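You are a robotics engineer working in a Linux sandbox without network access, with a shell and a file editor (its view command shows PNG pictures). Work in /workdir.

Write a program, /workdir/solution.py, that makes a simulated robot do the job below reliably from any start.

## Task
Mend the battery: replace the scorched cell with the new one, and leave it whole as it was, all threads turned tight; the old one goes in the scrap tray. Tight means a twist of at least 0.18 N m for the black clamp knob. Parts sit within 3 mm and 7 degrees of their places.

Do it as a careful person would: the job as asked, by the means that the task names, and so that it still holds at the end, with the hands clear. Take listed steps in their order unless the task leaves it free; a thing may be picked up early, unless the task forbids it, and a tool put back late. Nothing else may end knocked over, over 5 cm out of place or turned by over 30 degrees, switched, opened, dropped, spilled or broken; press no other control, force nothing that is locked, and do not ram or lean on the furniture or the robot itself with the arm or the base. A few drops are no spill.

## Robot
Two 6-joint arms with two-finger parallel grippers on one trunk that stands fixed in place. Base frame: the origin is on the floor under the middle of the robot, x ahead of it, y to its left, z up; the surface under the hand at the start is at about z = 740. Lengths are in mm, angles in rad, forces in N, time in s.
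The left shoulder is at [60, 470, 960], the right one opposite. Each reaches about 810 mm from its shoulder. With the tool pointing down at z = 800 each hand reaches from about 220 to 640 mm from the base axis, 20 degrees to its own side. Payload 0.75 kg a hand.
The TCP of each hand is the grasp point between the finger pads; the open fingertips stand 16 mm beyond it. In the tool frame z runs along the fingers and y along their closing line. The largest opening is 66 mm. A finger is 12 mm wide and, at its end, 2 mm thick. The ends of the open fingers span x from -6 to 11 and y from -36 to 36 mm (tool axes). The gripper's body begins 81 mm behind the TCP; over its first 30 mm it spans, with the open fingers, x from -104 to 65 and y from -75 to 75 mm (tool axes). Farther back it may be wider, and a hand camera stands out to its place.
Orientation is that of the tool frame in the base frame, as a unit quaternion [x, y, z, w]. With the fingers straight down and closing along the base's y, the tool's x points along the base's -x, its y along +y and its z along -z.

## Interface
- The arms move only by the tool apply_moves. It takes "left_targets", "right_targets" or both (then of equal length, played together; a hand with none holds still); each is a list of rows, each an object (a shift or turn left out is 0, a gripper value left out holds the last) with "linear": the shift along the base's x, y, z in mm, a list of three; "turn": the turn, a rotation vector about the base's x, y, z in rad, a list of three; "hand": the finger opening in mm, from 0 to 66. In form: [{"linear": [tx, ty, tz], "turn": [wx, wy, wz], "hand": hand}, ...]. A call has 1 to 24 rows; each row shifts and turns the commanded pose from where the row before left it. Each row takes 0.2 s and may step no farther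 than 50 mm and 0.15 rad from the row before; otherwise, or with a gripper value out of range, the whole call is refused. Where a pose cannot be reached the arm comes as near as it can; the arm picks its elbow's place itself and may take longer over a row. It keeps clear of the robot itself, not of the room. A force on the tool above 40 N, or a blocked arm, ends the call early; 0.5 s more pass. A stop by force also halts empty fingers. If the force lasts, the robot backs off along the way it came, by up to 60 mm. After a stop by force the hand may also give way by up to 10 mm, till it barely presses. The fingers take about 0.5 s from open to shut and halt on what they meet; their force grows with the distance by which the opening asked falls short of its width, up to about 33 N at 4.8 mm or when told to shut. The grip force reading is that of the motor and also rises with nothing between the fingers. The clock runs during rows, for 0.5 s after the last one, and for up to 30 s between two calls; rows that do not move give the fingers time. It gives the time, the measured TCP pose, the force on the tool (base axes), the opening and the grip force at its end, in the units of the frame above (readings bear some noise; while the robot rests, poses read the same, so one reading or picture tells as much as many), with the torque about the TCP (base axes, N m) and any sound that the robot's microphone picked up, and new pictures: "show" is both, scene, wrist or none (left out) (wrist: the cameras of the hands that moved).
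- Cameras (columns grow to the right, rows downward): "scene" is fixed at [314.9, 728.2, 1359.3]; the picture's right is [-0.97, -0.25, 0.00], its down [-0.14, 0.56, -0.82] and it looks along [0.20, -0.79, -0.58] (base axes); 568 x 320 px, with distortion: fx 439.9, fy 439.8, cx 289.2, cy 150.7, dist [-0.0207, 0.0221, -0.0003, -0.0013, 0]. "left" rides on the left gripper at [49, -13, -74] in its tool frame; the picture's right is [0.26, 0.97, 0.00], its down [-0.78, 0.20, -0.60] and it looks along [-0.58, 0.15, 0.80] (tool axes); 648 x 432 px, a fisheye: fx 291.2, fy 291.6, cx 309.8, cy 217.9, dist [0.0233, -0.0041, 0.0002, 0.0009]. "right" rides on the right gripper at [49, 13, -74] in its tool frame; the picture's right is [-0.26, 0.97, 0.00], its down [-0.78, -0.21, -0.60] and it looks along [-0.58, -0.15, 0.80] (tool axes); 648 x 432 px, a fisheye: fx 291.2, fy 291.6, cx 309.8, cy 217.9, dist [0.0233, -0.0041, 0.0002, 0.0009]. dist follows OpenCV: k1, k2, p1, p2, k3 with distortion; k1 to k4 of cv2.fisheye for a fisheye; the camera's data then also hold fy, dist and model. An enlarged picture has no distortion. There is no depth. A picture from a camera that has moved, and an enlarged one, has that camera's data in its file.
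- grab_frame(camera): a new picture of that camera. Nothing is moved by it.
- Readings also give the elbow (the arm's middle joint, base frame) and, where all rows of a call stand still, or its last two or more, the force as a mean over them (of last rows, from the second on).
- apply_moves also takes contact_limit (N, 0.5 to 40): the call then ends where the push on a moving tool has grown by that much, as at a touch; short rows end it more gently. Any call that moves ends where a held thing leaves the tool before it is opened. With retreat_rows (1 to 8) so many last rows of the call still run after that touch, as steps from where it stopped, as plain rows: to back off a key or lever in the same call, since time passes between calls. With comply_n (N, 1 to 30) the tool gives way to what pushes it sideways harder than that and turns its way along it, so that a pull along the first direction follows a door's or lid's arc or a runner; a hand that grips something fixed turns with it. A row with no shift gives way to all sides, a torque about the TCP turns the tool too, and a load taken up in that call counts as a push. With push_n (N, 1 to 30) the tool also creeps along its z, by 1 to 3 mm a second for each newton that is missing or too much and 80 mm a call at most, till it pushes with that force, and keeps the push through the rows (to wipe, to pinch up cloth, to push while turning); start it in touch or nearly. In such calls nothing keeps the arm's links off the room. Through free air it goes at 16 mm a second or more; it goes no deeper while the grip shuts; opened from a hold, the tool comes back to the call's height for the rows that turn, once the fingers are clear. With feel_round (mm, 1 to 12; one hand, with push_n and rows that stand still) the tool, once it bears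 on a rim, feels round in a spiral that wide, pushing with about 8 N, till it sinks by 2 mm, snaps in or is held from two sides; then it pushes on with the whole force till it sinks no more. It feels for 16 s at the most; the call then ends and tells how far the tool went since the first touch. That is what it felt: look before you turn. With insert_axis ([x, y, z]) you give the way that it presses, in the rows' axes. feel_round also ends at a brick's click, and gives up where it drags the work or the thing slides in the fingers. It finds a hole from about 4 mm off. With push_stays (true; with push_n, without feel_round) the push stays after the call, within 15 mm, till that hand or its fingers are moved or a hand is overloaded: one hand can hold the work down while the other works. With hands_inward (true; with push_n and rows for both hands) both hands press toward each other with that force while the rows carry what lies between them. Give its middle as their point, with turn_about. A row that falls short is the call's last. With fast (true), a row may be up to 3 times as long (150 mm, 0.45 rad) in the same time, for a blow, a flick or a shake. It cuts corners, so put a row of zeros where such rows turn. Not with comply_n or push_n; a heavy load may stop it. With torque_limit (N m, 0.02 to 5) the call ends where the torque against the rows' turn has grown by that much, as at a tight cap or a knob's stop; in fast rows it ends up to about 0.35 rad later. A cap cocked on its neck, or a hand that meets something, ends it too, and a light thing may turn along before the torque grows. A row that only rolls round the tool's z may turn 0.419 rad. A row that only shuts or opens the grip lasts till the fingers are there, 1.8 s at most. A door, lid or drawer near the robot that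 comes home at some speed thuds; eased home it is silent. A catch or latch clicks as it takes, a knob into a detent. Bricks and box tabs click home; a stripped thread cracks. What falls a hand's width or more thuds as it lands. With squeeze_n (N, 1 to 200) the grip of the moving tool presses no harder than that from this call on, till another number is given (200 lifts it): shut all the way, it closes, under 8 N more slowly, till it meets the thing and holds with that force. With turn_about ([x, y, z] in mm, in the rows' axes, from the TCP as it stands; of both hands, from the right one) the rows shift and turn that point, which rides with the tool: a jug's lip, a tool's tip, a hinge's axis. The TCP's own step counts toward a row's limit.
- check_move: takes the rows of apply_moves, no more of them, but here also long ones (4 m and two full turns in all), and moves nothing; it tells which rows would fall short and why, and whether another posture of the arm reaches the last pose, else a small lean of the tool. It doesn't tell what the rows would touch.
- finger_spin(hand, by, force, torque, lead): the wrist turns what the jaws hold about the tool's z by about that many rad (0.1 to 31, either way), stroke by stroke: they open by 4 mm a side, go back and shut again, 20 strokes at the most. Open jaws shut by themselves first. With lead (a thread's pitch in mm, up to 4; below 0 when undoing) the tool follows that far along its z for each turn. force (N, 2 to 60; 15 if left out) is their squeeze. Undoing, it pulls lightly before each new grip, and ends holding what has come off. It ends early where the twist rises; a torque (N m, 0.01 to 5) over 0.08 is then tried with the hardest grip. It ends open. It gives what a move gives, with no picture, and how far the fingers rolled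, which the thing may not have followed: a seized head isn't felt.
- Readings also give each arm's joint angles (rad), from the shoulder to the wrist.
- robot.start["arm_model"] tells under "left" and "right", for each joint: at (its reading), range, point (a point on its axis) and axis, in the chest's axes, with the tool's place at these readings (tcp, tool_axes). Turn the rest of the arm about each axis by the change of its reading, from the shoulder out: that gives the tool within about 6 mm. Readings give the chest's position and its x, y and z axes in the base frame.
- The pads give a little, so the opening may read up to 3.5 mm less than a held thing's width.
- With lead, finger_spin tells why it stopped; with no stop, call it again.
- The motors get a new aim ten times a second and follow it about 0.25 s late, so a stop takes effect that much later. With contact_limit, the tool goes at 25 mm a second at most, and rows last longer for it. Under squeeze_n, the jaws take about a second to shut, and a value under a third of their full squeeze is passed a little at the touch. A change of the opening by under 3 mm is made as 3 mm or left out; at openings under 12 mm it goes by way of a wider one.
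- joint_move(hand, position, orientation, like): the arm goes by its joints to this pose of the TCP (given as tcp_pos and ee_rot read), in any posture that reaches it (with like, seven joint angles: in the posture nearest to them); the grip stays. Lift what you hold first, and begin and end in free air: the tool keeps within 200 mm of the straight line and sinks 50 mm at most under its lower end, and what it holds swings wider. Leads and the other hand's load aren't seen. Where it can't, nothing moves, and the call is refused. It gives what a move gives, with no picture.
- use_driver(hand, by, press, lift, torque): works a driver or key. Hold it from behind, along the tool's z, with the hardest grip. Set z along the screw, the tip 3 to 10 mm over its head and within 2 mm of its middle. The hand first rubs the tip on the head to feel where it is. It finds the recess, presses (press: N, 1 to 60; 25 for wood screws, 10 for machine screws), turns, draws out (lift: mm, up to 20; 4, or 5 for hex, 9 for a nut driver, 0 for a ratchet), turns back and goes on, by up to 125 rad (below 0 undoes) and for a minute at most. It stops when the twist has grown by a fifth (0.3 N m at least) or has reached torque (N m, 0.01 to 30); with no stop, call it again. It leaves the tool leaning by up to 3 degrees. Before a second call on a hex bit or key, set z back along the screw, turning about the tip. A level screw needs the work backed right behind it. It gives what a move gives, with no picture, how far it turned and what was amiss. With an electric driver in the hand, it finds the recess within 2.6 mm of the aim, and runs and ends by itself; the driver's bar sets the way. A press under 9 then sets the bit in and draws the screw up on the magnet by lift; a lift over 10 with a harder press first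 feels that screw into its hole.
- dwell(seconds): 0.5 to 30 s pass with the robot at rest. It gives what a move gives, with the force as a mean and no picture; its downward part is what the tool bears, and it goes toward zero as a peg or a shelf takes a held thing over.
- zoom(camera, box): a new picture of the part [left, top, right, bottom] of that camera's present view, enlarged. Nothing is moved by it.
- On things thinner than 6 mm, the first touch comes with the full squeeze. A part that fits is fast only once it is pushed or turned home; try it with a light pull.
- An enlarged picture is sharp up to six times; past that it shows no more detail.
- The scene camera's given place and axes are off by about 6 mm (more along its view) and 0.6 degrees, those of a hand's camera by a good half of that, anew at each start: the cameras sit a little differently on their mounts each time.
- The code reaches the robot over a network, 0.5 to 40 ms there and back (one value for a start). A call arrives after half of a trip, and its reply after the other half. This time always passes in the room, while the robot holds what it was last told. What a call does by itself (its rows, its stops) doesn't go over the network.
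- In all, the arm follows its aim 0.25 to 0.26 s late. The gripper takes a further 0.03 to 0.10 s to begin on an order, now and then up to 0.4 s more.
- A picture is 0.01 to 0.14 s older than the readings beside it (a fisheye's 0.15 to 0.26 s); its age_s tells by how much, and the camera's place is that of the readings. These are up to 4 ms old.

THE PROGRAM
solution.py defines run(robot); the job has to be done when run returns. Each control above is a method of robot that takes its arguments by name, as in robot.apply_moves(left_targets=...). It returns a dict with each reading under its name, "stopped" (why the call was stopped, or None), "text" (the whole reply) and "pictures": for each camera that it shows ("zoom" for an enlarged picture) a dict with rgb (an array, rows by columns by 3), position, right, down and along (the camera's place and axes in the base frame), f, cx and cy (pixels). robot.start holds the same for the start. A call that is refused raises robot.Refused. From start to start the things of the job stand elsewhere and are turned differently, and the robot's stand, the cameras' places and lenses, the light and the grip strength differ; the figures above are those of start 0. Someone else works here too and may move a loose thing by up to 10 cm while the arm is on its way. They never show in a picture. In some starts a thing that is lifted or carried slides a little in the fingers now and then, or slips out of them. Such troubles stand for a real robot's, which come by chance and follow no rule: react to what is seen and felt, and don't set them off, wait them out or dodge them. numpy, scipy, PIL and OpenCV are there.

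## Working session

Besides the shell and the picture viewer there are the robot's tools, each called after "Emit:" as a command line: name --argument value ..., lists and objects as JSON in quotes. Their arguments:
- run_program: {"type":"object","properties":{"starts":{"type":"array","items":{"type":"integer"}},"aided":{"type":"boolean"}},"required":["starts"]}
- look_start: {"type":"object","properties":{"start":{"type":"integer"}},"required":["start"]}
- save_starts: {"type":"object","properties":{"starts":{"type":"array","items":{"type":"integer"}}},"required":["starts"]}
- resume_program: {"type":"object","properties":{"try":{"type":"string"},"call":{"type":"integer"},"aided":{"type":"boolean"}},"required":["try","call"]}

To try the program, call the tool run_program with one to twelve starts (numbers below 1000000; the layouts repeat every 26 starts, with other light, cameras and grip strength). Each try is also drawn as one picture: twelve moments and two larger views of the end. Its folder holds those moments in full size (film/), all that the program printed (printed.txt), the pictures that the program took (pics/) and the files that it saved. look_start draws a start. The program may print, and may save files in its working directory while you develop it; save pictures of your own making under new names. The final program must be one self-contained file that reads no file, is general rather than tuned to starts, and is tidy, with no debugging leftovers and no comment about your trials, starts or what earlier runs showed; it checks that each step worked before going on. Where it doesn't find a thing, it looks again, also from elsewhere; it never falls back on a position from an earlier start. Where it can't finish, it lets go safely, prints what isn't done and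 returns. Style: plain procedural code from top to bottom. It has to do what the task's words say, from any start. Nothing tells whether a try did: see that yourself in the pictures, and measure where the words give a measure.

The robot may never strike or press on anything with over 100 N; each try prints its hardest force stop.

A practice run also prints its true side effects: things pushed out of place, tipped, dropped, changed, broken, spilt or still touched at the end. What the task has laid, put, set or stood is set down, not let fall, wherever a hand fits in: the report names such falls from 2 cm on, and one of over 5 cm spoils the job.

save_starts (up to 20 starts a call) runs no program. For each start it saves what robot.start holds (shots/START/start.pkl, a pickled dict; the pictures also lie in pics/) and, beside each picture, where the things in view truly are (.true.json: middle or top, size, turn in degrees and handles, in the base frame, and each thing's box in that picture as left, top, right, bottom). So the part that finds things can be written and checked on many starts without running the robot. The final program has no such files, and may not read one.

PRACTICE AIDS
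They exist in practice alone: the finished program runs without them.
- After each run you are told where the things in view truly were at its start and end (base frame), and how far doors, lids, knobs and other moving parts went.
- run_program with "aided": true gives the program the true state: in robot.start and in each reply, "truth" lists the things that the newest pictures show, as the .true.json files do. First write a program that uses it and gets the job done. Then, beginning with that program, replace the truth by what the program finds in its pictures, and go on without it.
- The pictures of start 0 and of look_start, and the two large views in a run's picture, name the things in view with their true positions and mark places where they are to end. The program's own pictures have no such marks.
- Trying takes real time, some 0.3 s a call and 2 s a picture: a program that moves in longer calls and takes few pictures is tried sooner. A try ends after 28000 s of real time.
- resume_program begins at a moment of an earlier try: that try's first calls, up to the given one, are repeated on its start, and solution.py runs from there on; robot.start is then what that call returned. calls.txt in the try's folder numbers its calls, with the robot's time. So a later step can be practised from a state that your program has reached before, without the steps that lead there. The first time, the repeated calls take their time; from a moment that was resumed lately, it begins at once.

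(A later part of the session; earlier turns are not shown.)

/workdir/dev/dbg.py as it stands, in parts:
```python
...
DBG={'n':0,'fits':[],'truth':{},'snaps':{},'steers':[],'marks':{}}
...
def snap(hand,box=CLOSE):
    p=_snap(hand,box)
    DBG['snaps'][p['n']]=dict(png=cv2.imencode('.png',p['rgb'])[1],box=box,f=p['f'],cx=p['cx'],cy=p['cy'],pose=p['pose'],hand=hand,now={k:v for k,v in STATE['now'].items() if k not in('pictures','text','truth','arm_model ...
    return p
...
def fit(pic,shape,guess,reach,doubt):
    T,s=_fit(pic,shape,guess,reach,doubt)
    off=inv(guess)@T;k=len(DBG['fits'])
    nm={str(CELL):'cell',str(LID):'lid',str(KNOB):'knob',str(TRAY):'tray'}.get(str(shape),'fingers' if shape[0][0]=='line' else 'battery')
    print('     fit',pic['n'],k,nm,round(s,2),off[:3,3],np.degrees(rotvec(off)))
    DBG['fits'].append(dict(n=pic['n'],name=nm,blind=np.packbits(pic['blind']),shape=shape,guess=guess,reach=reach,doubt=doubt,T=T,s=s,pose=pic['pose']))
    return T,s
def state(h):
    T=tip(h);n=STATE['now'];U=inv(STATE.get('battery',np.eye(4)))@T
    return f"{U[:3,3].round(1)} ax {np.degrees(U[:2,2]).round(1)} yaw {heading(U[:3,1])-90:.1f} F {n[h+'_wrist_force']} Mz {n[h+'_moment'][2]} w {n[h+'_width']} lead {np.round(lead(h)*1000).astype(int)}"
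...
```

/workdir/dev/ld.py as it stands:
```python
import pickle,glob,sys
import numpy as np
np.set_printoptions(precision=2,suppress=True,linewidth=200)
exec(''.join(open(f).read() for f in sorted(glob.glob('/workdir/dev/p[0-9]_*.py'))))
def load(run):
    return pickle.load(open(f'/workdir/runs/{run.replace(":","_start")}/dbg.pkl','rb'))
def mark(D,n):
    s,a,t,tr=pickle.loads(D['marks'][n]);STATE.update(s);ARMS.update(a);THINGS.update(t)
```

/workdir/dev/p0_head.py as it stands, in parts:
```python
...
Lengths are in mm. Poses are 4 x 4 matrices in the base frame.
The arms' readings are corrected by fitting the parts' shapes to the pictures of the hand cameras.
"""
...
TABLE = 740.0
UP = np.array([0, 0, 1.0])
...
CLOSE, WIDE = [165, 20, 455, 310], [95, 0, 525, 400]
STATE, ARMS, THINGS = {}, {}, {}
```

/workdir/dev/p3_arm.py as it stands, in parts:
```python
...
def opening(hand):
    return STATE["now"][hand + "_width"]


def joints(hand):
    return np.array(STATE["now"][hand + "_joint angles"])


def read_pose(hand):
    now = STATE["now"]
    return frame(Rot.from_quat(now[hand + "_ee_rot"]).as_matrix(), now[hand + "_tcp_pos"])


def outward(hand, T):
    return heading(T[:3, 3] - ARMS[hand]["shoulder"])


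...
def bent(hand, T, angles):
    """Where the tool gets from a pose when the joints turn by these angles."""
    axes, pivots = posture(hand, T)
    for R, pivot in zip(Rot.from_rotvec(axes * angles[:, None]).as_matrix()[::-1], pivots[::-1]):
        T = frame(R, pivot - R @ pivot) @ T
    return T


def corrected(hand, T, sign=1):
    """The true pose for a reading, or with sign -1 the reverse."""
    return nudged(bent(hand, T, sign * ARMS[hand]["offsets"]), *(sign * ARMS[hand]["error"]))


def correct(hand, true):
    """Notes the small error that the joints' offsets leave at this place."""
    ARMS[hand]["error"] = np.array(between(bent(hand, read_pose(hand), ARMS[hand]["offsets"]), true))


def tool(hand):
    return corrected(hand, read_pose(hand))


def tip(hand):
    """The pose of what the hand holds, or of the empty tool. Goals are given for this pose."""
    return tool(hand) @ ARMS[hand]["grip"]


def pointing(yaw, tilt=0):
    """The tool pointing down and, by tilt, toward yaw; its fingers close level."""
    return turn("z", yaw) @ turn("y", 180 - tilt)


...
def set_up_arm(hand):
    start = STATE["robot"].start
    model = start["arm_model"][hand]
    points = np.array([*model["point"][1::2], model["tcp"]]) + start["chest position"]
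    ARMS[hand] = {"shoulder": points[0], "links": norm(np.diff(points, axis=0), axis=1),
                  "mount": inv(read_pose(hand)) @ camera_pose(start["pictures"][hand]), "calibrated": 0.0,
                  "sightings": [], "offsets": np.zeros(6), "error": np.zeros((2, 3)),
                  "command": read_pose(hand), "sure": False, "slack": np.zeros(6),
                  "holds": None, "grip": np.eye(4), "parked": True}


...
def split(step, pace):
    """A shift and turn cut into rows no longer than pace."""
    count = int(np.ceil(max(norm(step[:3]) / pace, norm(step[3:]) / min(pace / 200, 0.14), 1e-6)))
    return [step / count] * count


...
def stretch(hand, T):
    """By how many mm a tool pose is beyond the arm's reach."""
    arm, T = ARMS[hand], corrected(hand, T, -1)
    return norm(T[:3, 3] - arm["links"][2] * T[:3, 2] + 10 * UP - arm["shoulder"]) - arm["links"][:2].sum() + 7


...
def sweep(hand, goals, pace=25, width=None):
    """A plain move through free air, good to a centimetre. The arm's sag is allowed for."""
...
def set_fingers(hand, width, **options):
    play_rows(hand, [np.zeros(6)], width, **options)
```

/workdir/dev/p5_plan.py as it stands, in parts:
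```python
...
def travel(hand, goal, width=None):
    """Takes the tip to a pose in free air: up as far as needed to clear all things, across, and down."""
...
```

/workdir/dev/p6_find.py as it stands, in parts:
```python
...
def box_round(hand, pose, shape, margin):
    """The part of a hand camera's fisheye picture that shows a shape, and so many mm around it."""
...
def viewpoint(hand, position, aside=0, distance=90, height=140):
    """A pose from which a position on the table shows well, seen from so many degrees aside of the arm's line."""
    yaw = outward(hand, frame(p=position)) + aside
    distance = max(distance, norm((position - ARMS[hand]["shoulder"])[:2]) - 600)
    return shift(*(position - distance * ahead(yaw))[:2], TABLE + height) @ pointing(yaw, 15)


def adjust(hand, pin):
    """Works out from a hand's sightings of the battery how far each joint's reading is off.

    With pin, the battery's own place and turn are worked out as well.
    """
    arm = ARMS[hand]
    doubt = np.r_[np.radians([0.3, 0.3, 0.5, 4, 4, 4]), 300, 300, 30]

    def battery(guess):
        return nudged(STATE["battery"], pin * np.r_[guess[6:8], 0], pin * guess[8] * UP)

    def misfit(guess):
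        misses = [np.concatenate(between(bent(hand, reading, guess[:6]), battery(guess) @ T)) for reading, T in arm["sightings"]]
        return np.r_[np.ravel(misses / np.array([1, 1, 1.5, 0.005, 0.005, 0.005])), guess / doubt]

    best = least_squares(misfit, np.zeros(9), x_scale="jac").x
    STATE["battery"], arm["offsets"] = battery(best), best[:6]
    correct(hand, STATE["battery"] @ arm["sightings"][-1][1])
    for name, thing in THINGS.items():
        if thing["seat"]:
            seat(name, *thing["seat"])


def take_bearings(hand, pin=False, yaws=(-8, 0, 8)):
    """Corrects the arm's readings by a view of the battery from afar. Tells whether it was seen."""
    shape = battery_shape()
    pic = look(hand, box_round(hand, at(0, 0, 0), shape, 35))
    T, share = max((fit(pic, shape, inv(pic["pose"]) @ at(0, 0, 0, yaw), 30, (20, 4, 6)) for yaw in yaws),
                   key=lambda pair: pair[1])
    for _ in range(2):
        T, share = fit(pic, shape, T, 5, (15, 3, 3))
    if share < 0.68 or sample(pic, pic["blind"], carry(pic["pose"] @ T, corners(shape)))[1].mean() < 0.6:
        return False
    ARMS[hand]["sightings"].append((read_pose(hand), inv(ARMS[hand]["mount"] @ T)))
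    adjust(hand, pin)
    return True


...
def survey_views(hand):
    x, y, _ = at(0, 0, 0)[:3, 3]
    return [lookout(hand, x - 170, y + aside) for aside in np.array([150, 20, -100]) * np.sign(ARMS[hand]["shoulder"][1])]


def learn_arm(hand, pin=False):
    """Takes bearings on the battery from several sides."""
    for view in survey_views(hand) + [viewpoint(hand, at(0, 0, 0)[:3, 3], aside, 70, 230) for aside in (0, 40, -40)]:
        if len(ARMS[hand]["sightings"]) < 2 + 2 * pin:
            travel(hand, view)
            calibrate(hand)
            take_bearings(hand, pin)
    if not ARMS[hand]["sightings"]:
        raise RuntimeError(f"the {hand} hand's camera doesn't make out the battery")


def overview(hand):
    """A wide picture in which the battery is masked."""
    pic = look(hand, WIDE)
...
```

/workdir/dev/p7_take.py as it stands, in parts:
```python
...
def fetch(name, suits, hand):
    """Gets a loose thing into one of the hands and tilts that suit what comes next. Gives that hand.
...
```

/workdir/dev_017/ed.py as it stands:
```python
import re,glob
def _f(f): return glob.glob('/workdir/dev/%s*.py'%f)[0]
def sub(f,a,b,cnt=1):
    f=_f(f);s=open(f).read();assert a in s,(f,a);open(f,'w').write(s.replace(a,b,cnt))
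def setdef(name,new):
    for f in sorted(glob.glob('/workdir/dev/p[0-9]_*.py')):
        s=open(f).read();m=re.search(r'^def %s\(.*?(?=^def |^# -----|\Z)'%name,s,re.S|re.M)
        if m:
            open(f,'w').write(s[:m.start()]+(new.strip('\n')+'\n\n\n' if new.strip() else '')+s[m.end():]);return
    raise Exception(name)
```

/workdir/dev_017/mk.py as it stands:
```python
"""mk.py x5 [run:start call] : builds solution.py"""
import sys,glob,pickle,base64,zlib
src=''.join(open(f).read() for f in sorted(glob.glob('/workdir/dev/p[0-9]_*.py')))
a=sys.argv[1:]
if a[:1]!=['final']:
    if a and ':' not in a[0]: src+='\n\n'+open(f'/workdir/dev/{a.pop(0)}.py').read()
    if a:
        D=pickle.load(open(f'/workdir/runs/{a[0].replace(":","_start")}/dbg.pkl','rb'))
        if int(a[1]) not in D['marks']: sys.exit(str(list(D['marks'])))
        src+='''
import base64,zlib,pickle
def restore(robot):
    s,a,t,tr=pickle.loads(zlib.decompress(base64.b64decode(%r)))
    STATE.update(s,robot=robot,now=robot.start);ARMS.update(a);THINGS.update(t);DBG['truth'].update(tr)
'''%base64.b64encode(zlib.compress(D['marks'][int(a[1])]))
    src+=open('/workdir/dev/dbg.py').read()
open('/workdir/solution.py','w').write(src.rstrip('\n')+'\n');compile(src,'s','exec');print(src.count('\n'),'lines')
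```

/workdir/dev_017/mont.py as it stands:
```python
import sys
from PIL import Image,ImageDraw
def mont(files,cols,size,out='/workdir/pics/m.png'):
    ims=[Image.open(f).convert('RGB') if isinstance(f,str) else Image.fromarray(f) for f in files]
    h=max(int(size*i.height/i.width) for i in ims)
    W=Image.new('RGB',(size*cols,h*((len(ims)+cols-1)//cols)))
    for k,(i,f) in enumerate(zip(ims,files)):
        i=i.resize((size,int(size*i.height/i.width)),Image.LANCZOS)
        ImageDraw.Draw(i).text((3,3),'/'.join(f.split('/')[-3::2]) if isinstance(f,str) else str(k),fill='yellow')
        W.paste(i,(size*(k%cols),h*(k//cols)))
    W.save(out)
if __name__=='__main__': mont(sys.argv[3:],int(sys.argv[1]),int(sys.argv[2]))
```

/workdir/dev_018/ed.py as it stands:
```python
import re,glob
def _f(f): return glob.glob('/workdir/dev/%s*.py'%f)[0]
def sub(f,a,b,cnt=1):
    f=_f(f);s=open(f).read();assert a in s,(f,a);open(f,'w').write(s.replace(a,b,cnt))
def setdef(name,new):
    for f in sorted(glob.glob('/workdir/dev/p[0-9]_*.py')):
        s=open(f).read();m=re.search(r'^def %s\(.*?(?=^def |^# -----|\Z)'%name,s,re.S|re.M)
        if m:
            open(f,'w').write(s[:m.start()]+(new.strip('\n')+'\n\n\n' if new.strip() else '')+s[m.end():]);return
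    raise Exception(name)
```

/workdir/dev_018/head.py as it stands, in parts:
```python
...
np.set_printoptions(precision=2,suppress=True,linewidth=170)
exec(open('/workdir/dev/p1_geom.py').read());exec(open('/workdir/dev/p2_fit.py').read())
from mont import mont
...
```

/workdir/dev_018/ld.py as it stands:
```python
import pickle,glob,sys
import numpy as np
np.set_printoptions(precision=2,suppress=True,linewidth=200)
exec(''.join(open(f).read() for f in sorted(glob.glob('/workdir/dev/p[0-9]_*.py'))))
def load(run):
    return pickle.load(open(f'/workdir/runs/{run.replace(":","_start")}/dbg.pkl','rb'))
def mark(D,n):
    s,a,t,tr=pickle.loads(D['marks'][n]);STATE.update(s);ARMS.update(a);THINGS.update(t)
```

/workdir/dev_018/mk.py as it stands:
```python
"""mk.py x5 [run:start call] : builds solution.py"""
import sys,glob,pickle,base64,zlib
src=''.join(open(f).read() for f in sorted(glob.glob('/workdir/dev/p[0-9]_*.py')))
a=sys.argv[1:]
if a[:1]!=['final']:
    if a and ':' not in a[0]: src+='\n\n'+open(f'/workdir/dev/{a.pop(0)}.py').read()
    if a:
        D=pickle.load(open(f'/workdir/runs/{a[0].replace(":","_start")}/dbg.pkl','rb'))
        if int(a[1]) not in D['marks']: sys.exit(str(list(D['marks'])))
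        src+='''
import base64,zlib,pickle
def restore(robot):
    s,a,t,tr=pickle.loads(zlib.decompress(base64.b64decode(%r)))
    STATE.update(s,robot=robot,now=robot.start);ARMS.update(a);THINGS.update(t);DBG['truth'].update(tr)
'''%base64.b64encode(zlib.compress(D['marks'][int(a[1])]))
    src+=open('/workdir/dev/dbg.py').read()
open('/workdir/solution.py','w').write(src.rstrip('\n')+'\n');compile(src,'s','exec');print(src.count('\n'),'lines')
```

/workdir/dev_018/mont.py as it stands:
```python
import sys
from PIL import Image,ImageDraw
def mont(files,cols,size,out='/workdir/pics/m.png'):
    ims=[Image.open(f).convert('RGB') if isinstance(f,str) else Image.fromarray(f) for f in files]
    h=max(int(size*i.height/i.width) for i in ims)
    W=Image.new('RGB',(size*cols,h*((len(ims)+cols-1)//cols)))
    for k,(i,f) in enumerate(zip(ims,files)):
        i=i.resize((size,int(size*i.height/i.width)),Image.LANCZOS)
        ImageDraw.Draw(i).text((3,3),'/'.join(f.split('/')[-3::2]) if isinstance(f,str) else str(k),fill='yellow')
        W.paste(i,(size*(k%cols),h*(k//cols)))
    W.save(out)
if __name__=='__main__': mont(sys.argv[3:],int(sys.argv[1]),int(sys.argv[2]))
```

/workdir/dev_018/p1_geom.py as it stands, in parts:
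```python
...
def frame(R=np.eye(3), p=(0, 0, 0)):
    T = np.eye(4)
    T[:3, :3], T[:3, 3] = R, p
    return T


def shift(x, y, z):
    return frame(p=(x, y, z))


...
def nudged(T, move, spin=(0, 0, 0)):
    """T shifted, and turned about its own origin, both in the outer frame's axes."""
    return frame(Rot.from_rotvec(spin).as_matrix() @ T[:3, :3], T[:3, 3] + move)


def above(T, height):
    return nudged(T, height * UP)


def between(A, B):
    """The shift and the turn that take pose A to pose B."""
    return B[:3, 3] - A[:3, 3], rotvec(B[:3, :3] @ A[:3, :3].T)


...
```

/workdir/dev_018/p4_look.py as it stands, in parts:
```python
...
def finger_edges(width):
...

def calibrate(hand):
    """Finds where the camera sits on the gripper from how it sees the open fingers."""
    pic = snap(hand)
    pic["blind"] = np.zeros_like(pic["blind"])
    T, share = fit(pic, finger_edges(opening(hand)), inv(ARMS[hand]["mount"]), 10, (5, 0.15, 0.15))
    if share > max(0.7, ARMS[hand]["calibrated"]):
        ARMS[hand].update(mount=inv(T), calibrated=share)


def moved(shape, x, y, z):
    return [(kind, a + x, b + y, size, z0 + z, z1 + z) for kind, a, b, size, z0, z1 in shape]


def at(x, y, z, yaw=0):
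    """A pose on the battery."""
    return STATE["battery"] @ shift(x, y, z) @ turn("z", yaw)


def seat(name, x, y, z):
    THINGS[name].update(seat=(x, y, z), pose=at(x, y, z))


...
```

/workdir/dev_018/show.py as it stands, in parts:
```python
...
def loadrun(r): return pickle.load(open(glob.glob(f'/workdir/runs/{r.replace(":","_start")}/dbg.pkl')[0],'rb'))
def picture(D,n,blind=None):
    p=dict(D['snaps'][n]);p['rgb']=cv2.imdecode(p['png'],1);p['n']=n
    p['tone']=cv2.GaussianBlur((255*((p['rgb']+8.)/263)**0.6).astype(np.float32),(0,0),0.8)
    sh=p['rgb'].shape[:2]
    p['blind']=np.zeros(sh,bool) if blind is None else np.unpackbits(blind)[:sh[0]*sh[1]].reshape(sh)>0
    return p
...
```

View /workdir/pics/m.png

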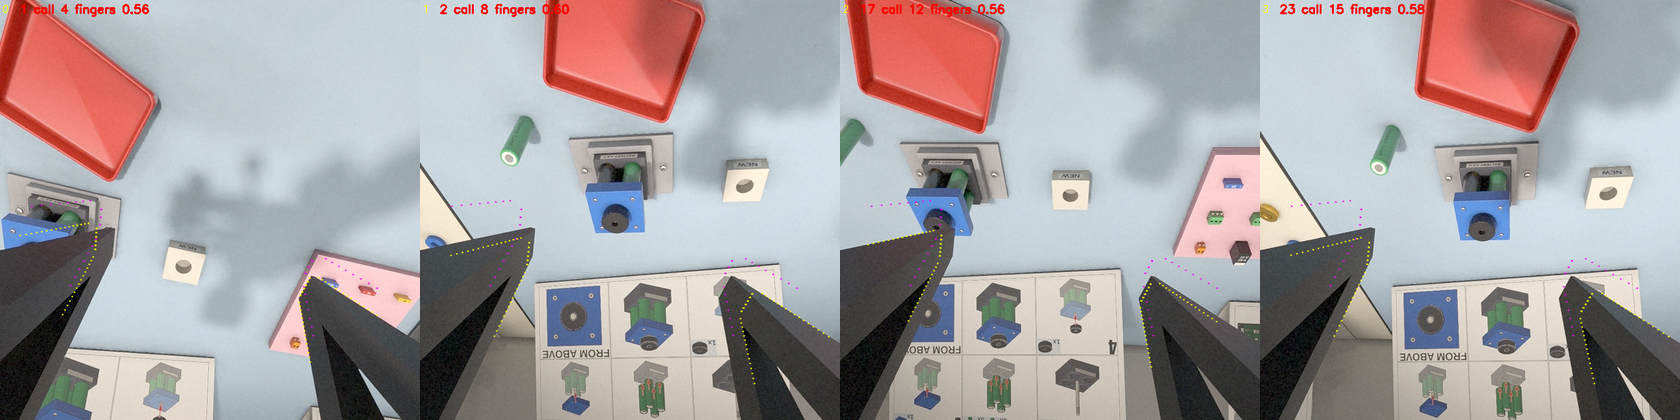

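```bash
cd /workdir && grep -v '^$' runs/019_start56/printed.txt | grep -Ev '^       st|^     error|^  sight_battery' | grep -B7 -A14 -m1 '!! Trouble' | sed 's/  */ /g;s/\[ /[/g;s/ lead.*//' | cut -c1-125; python3 - <<'E'
import re,glob,numpy as np
np.set_printoptions(precision=2,suppress=True)
for f in sorted(glob.glob('/workdir/runs/019*/printed.txt')):
    t=open(f).read();e=np.array([[np.linalg.norm(np.array(x.split(),float)) for x in m] for m in re.findall(r'error \[(.*?)\] \[(.*?)\]',t)])
    t=t[t.index('>> remove_knob'):];s=np.array(re.findall(r'fit \d+ \d+ battery (\S+)',t),float)
    print(f[23:25],'err med',np.median(e,0),'max',e.max(0),'share',np.sort(s)[:4],np.median(s))
E
```

```text
 stroke [4.5] 113+4 -> (False, 0.07) [1.3 -0.9 115.2] ax [-0.1 0.3] yaw -167.7 F [-4.2, 2.2, 0.1] Mz 0.09 w 39.5
 fit 118 61 battery 0.83 [0.75 -0.81 -0.29] [0.02 -0.02 -0.38]
 fit 118 62 knob 0.94 [0.13 0.18 0.55] [-0.01 -0.02 -0. ]
 knob_height [] 117+1 -> 6.01 [0.6 -0. 115.5] ax [-0.1 0.2] yaw -167.4 F [-4.2, 2.2, 0.1] Mz 0.09 w 39.5
 go_exactly [0.9, 1.5] 118+5 -> [-0.2 -0.6 113.1] ax [-0.2 0.3] yaw -167.6 F [-9.7, 7.4, -0.6] Mz -0.04 w 39.5
 close_on ['knob'] 123+1 -> [-0.2 -0.5 113.4] ax [-0.2 0.5] yaw -167.7 F [-8.8, 7.9, 1.1] Mz -0.07 w 26.3
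 # 125 apply_moves stopped in row 6 (left hand): the held thing left the tool; the commanded pose is now the measured one []
!! Trouble: the left arm was stopped: stopped in row 6 (left hand): the held thing left the tool; the commanded pose is now t
>> recover ['left'] call 125 t 185.8 real 299
 rise [40] 126+1 -> [10.6 13.1 151. ] ax [2.4 -0.6] yaw -42.1 F [6.1, -4.2, -1.1] Mz 0.03 w 8.1
>> remove_knob ['left'] call 127 t 189.8 real 303
 # 128 apply_moves None ['left hand out of reach, approached as far as the arm can: row 12 (row 12: the arm is stretched; sho
 travel [39] 127+2 -> [1. 2. 142.4] ax [1.6 -1.2] yaw -166.9 F [12.2, -10.5, -0.8] Mz 0.07 w 39.0
 fit 130 63 battery 0.68 [-0.59 0.49 0.95] [0.23 0.31 0.27]
 go_exactly [2, 3] 130+1 -> [-0.5 -0.1 133.6] ax [2. -1.5] yaw -167.6 F [5.9, -4.4, -0.3] Mz -0.01 w 39.0
 fit 132 64 battery 0.7 [-0.48 -0.79 0.15] [0.5 0.2 -0.52]
 fit 132 65 knob 0.91 [0.42 -4.08 0.82] [0.55 -0.05 -0. ]
 knob_height [] 131+1 -> 10.2 [-0.5 1.9 133.4] ax [2.2 -2. ] yaw -167.1 F [5.9, -4.4, -0.3] Mz -0.01 w 39.0
 go_exactly [0.9, 1.5] 132+2 -> [-0.5 0.1 115.7] ax [1.7 -1.5] yaw -167.3 F [7.1, -4.4, 0.5] Mz 0.06 w 39.0
 close_on ['knob'] 134+1 -> [-1.4 0.2 115.7] ax [1.4 -1.3] yaw -167.3 F [-8.1, 6.4, 0.4] Mz 0.07 w 26.5
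 roll [4.5, 0.41] 135+1 -> [-1. 1.7 116.1] ax [1.5 -1.1] yaw 89.5 F [2.5, -1.4, 0.6] Mz -0.04 w 26.3
 roll [-4.5] 137+1 -> [-1.6 0.1 115.6] ax [1.5 -1.3] yaw -166.8 F [-7.5, 4.8, -1.2] Mz 0.06 w 39.3
37 err med [1.23 0.64] max [2.62 1.27] share [0.67 0.68 0.7  0.7 ] 0.82
39 err med [1.7  0.45] max [6.29 1.42] share [0.35 0.45 0.51 0.7 ] 0.815
46 err med [18.33  0.89] max [20.24  4.32] share [0.36 0.37 0.52 0.55] 0.81
47 err med [1.14 0.6 ] max [2.52 1.61] share [0.71 0.72 0.73 0.73] 0.79
48 err med [2.54 0.4 ] max [3.47 1.9 ] share [0.63 0.71 0.71 0.72] 0.82
49 err med [1.15 0.52] max [2.45 1.12] share [0.7  0.71 0.72 0.72] 0.78
50 err med [1.8  0.58] max [2.76 1.23] share [0.65 0.72 0.74 0.74] 0.79
51 err med [1.13 0.6 ] max [1.77 1.56] share [0.68 0.68 0.69 0.69] 0.77
52 err med [1.06 0.69] max [2.49 1.14] share [0.69 0.7  0.71 0.72] 0.78
54 err med [1.31 0.58] max [2.68 1.07] share [0.73 0.73 0.76 0.77] 0.83
56 err med [3.1  0.45] max [4.99 1.06] share [0.68 0.69 0.7  0.74] 0.83
57 err med [1.58 0.55] max [2.83 1.07] share [0.68 0.68 0.69 0.7 ] 0.77
```

```bash
cd /workdir && grep -v '^$' runs/019_start39/printed.txt | grep -Ev '^       st' | grep -B3 -A9 -m1 'battery 0.35 .*\]$' >/dev/null; sed -n '/>> remove_knob/,$p' runs/019_start39/printed.txt | grep -Ev '^       st|^$' | grep -B2 -A4 -E 'battery 0.(35|45|51)' | sed 's/  */ /g;s/\[ /[/g;s/ F .*//' | cut -c1-125; python3 - <<'E'
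exec(open('/workdir/dev/ld.py').read())
D=load('018:27')
print([(k,f['n'],round(f['s'],2)) for k,f in enumerate(D['fits']) if f['name']=='lid' and f['n']>145][:30])
E
```

```text
 fit 175 76 battery 0.87 [16.77 -4.34 -4.81] [0.16 2.05 4.32]
 fit 175 77 battery 0.88 [16.15 -6.4 -5.07] [0.37 2.09 -3.58]
 fit 175 78 battery 0.35 [4.65 -14.88 8.1 ] [0.42 -1.05 -1.87]
 fit 175 79 battery 0.89 [0.04 0.04 -0.07] [-0.01 0.02 -0. ]
 fit 175 80 battery 0.89 [-0. -0. 0.] [-0. 0. -0.]
 take_bearings [False] 174+1 -> True [-183.9 -158.9 289.1] ax [19.2 9.1] yaw 28.5
 battery [461.45 93.1 740. ] -1.2 offsets [1.82 -1.16 1.48 -0.84 -0.03 -1.71]
--
 travel [] 175+1 -> [-165.2 -22.5 291.9] ax [18.9 12.3] yaw 27.6
 fit 177 81 fingers 0.94 [0.01 0.01 -0.03] [-0.01 -0.01 0.03]
 fit 178 82 battery 0.51 [-6.02 2.22 -4.32] [-0.59 2.41 4.46]
 fit 178 83 battery 0.87 [-8.09 2.35 0.94] [-0.01 0.3 -0.22]
 fit 178 84 battery 0.45 [-6.31 4.8 -2.05] [0.76 1.98 -3.03]
 fit 178 85 battery 0.86 [-0.04 -0.03 0.05] [-0.01 0.01 0.01]
 fit 178 86 battery 0.86 [-0.01 -0.01 0.02] [-0.01 -0. -0.01]
 take_bearings [False] 177+1 -> True [-158.5 -25.6 290.1] ax [19.1 12.4] yaw 27.8
 battery [461.45 93.1 740. ] -1.2 offsets [1.71 -1.36 1.91 -1.26 -0.37 -1.85]
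[(76, 270, np.float64(0.67)), (77, 272, np.float64(0.63)), (78, 277, np.float64(0.65)), (79, 280, np.float64(0.5)), (80, 286, np.float64(0.21)), (81, 289, np.float64(0.48)), (82, 290, np.float64(0.16)), (83, 293, np.float64(0.29)), (84, 298, np.float64(0.32)), (85, 299, np.float64(0.39)), (86, 302, np.float64(0.22)), (87, 303, np.float64(0.2)), (88, 306, np.float64(0.65)), (92, 312, np.float64(0.33)), (93, 316, np.float64(0.34)), (94, 317, np.float64(0.49)), (95, 320, np.float64(0.5)), (96, 321, np.float64(0.15)), (97, 324, np.float64(0.3)), (98, 325, np.float64(0.27)), (99, 328, np.float64(0.28)), (100, 329, np.float64(0.25)), (101, 330, np.float64(0.17)), (102, 335, np.float64(0.32)), (103, 338, np.float64(0.51)), (104, 339, np.float64(0.52)), (105, 342, np.float64(0.47)), (106, 345, np.float64(0.48)), (107, 347, np.float64(0.38)), (108, 351, np.float64(0.33))]
```

```bash
cd /workdir && python3 dev/show.py 018:27 76 78 n280 88 n317 n338 n339 n299 s330
```

```text
(no output)
```

View /workdir/pics/m.png

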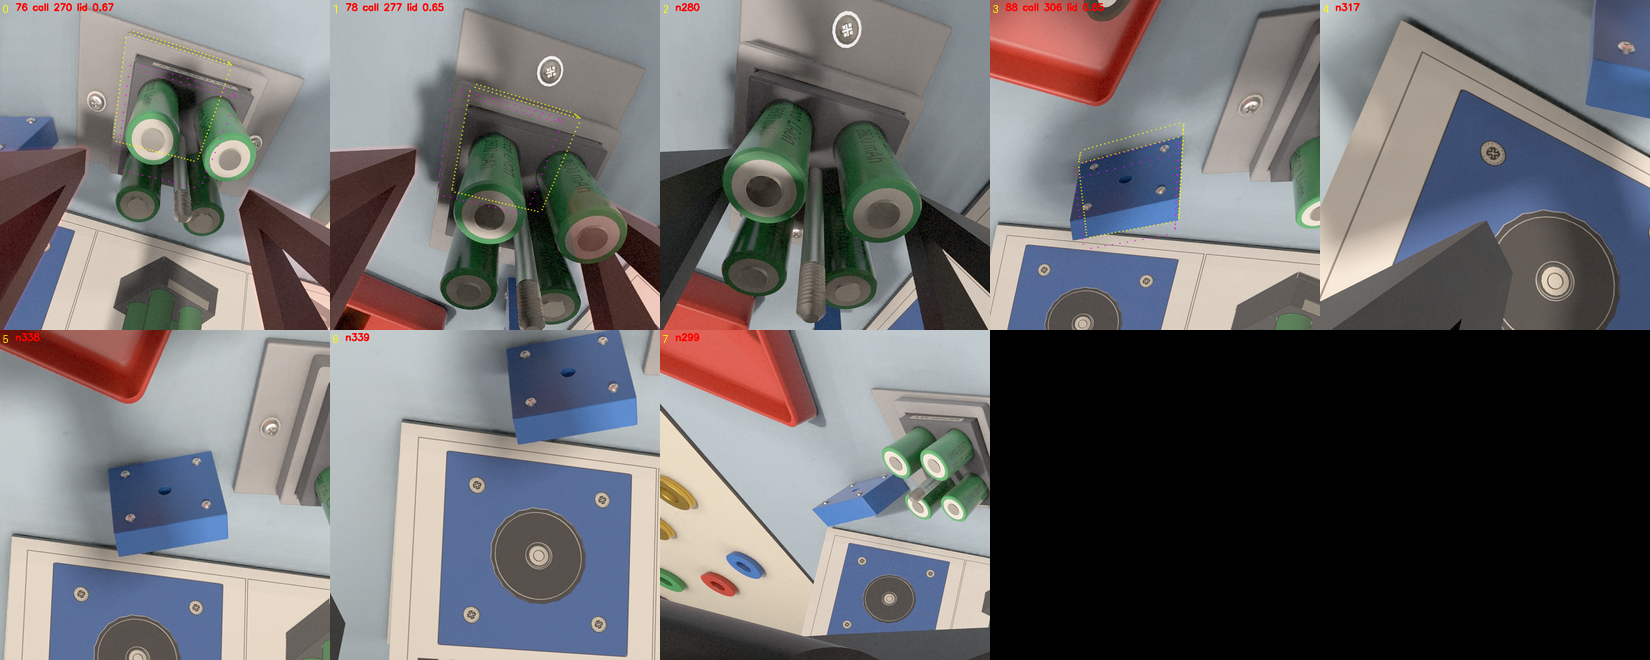

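```bash
cd /workdir/dev && nproc && cat > t4.py <<'E'
from show import *
from multiprocessing import Pool
def one(r):
    cv2.setNumThreads(1)
    D=loadrun(r);o=[];rng=np.random.default_rng(0)
    for f in [f for f in D['fits'] if f['name']=='fingers'][:4]:
        p=picture(D,f['n']);m0=pickle.loads(D['marks'][0])[1][p['hand']]['mount']
        def cal(m): return max((fit(p,f['shape'],shift(0,0,d)@inv(m),13,(6,.15,.15)) for d in range(-12,13,4)),key=lambda q:q[1])
        T,s=cal(m0);T2,s2=cal(nudged(inv(T),rng.normal(size=3)*5))
        o.append(f"{p['hand'][0]} {s:.2f} {(inv(T)[:3,3]-m0[:3,3]).round(1)}"+(f" !{s2:.2f}" if s2<.8 else '') if f['s']<.85 or s<.88 or s2<.8 else '.')
    return r+' '+' '.join(o)
with Pool(8) as P: print('\n'.join(x for x in P.map(one,[r.split('/')[-1] for r in sorted(glob.glob('/workdir/runs/01[89]_start*'))]) if '[' in x))
E
OMP_NUM_THREADS=1 python3 t4.py
```

```text
2
018_start27 r 0.89 [-5.4 -4.   2.7] . . r 0.91 [-5.5 -4.   2.8]
018_start42 r 0.92 [ 5.2  1.9 -9.5] . . r 0.97 [ 5.2  1.9 -9.6]
018_start45 . l 0.88 [-5.9  1.4  2.9] . .
019_start46 . l 0.96 [ 9.2 -3.8 -3.5] l 0.97 [ 9.2 -3.8 -3.6] l 0.94 [ 9.2 -3.8 -3.6]
019_start48 r 0.90 [-5.6 -1.5  6. ] . . .
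019_start57 . . . r 0.86 [-1.6 -4.1 -2.4]
```

```bash
cd /workdir/dev && python3 - <<'E'
from ed import *
setdef('calibrate','''
def calibrate(hand):
    """Finds where the camera sits on the gripper from how it sees the open fingers."""
    arm = ARMS[hand]
    if arm["calibrated"] < 0.92:
        pic = snap(hand)
        pic["blind"] = np.zeros_like(pic["blind"])
        guesses = [shift(0, 0, depth) @ inv(arm["mount"]) for depth in range(-12, 13, 4)]
        T, share = best_fit(pic, finger_edges(opening(hand)), guesses, 13, (6, 0.15, 0.15))
        if share > max(0.78, arm["calibrated"]):
            arm.update(mount=inv(T), calibrated=share)
''')
s=open('p2_fit.py').read().rstrip('\n')+'''


def best_fit(pic, shape, guesses, reach, doubt):
    return max((fit(pic, shape, guess, reach, doubt) for guess in guesses), key=lambda pair: pair[1])


'''
open('p2_fit.py','w').write(s)
setdef('corrected','''
def true_pose(hand, reading):
    arm = ARMS[hand]
    return nudged(arm["base"] @ bent(hand, reading, arm["offsets"]), *arm["error"])


def reading_for(hand, true):
    arm = ARMS[hand]
    return bent(hand, inv(arm["base"]) @ nudged(true, *-arm["error"]), -arm["offsets"])
''')
setdef('correct','''
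def correct(hand, true):
    """Notes the small error that the joints' offsets leave at this place."""
    arm = ARMS[hand]
    arm["error"] = np.array(between(arm["base"] @ bent(hand, read_pose(hand), arm["offsets"]), true))
''')
sub('p3','corrected(hand, read_pose(hand))','true_pose(hand, read_pose(hand))')
sub('p3','corrected(hand, T, -1)','reading_for(hand, T)',2)
sub('p3','"sightings": [], "offsets"','"sightings": [], "base": np.eye(4), "offsets"')
setdef('adjust','''
def adjust(hand, pin):
    """Works out from a hand's sightings how far each joint's reading is off, and where the battery stands.

    With pin, that place is noted for the battery; otherwise the arm's own base is shifted to agree.
    """
    arm = ARMS[hand]
    doubt = np.r_[np.radians([0.1, 0.3, 0.5, 4, 4, 4]), 300, 300, 30]
    readings, seen = zip(*[(reading, inv(arm["mount"] @ T)) for reading, T in arm["sightings"]])

    def battery(guess):
        return nudged(STATE["battery"], (*guess[6:8], 0), guess[8] * UP)

    def misfit(guess):
        misses = [np.concatenate(between(bent(hand, R, guess[:6]), battery(guess) @ T)) for R, T in zip(readings, seen)]
        return np.r_[np.ravel(misses / np.array([1, 1, 1.5, 0.005, 0.005, 0.005])), guess / doubt]

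    best = least_squares(misfit, np.zeros(9), x_scale="jac").x
    arm.update(offsets=best[:6], base=np.eye(4) if pin else STATE["battery"] @ inv(battery(best)))
    STATE["battery"] = arm["base"] @ battery(best)
    correct(hand, STATE["battery"] @ seen[-1])
    for name, thing in THINGS.items():
        if thing["seat"]:
            seat(name, *thing["seat"])
''')
sub('p6','''    T, share = max((fit(pic, shape, inv(pic["pose"]) @ at(0, 0, 0, yaw), 30, (20, 4, 6)) for yaw in yaws),
                   key=lambda pair: pair[1])
    for _ in range(2):
        T, share = fit(pic, shape, T, 5, (15, 3, 3))
''','''    T, _ = best_fit(pic, shape, [inv(pic["pose"]) @ at(0, 0, 0, yaw) for yaw in yaws], 30, (20, 4, 6))
    T, share = fit(pic, shape, T, 5, (15, 3, 3))
''')
sub('p6','append((read_pose(hand), inv(ARMS[hand]["mount"] @ T)))','append((read_pose(hand), T))')
setdef('learn_arm','''
def learn_arm(hand, pin=False):
    """Takes bearings on the battery from several sides, unless that has been done."""
    arm = ARMS[hand]
    views = survey_views(hand) + [viewpoint(hand, at(0, 0, 0)[:3, 3], aside, 70, 230) for aside in (0, 40, -40)]
    for view in views:
        if len(arm["sightings"]) < 3 + pin or not arm["calibrated"]:
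            travel(hand, view, 66)
            calibrate(hand)
            take_bearings(hand, pin)
    if not (arm["sightings"] and arm["calibrated"]):
        raise RuntimeError(f"the {hand} hand's camera can't take its bearings")
''')
E
cat > x6.py <<'E'
def run(robot):
    restore(robot)
    for a in ARMS.values(): a.setdefault('base',np.eye(4))
    h='left'
    for name,tl in (('lid',125),('knob',125),('new cell',75)):
        p=THINGS[name]['pose'][:3,3].copy()
        fetch(name,[(h,0)],h)
        sweep(h,[above(tip(h),140)])
        sweep(h,[shift(440,-30,TABLE+190)@pointing(-115,95)@ARMS[h]['grip']])
        print('!! show',name,DBG['n']+1,joints(h),state(h))
        snap('right',box_round('right',tip(h),THINGS[name]['shape'],10))
        sweep(h,[shift(*p[:2],TABLE+190)@pointing(outward(h,frame(p=p))-90,60)@ARMS[h]['grip']])
        sweep(h,[shift(*p[:2],TABLE+70)@pointing(outward(h,frame(p=p))-90,55)@ARMS[h]['grip']])
        print('!! low',joints(h),state(h))
        set_fingers(h,66);ARMS[h].update(holds=None,grip=np.eye(4));THINGS[name]['pose']=frame(p=p)
        sweep(h,[above(tip(h),110)])
        for aside in (0,60):
            travel(h,viewpoint(h,p,aside,60,170));snap(h,WIDE);snap(h,box_round(h,frame(p=p),THINGS[name]['shape'],60));print('!! view',DBG['n'])
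E
cd .. && grep '>> fit_cell' runs/019_start4[89]/printed.txt runs/019_start50/printed.txt; python3 dev/mk.py x6 019:48 $(grep '>> fit_cell' runs/019_start48/printed.txt | awk '{print $5}')
```

```text
runs/019_start48/printed.txt:>> fit_cell ['left'] call 186 t 282.2 real 441
runs/019_start49/printed.txt:>> fit_cell ['left'] call 173 t 258.2 real 436
runs/019_start50/printed.txt:>> fit_cell ['left'] call 162 t 244.6 real 445
1593 lines
```

```bash
cd /workdir && ls && ls dev && wc -l dev/p*.py && ls runs | tail -20
```

```text
dev
dev_013
dev_017
dev_018
pics
runs
shots
solution.py
start0
tr.py
an12.py
an12b.py
an12c.py
an12d.py
an12e.py
an12f.py
an12g.py
an12h.py
an18.py
an18b.py
base.py
dbg.py
dims.py
ed.py
fish.py
head.py
keys.py
lay.py
ld.py
lg
mk.py
mont.py
old_p7_job.txt
p0_head.py
p1_geom.py
p2_fit.py
p3_arm.py
p4_look.py
p5_plan.py
p6_find.py
p7_take.py
p8_job.py
plot.py
sc.py
show.py
sm
t1.py
t2.py
t3.py
t4.py
vis0.py
x1.py
x2.py
x3.py
x4.py
x5.py
x6.py
   49 dev/p0_head.py
   64 dev/p1_geom.py
  180 dev/p2_fit.py
  264 dev/p3_arm.py
  130 dev/p4_look.py
  119 dev/p5_plan.py
  263 dev/p6_find.py
  159 dev/p7_take.py
  273 dev/p8_job.py
   13 dev/plot.py
 1514 total
018_start34
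018_start37
018_start38
018_start39
018_start41
018_start42
018_start44
018_start45
019_start37
019_start39
019_start46
019_start47
019_start48
019_start49
019_start50
019_start51
019_start52
019_start54
019_start56
019_start57
```

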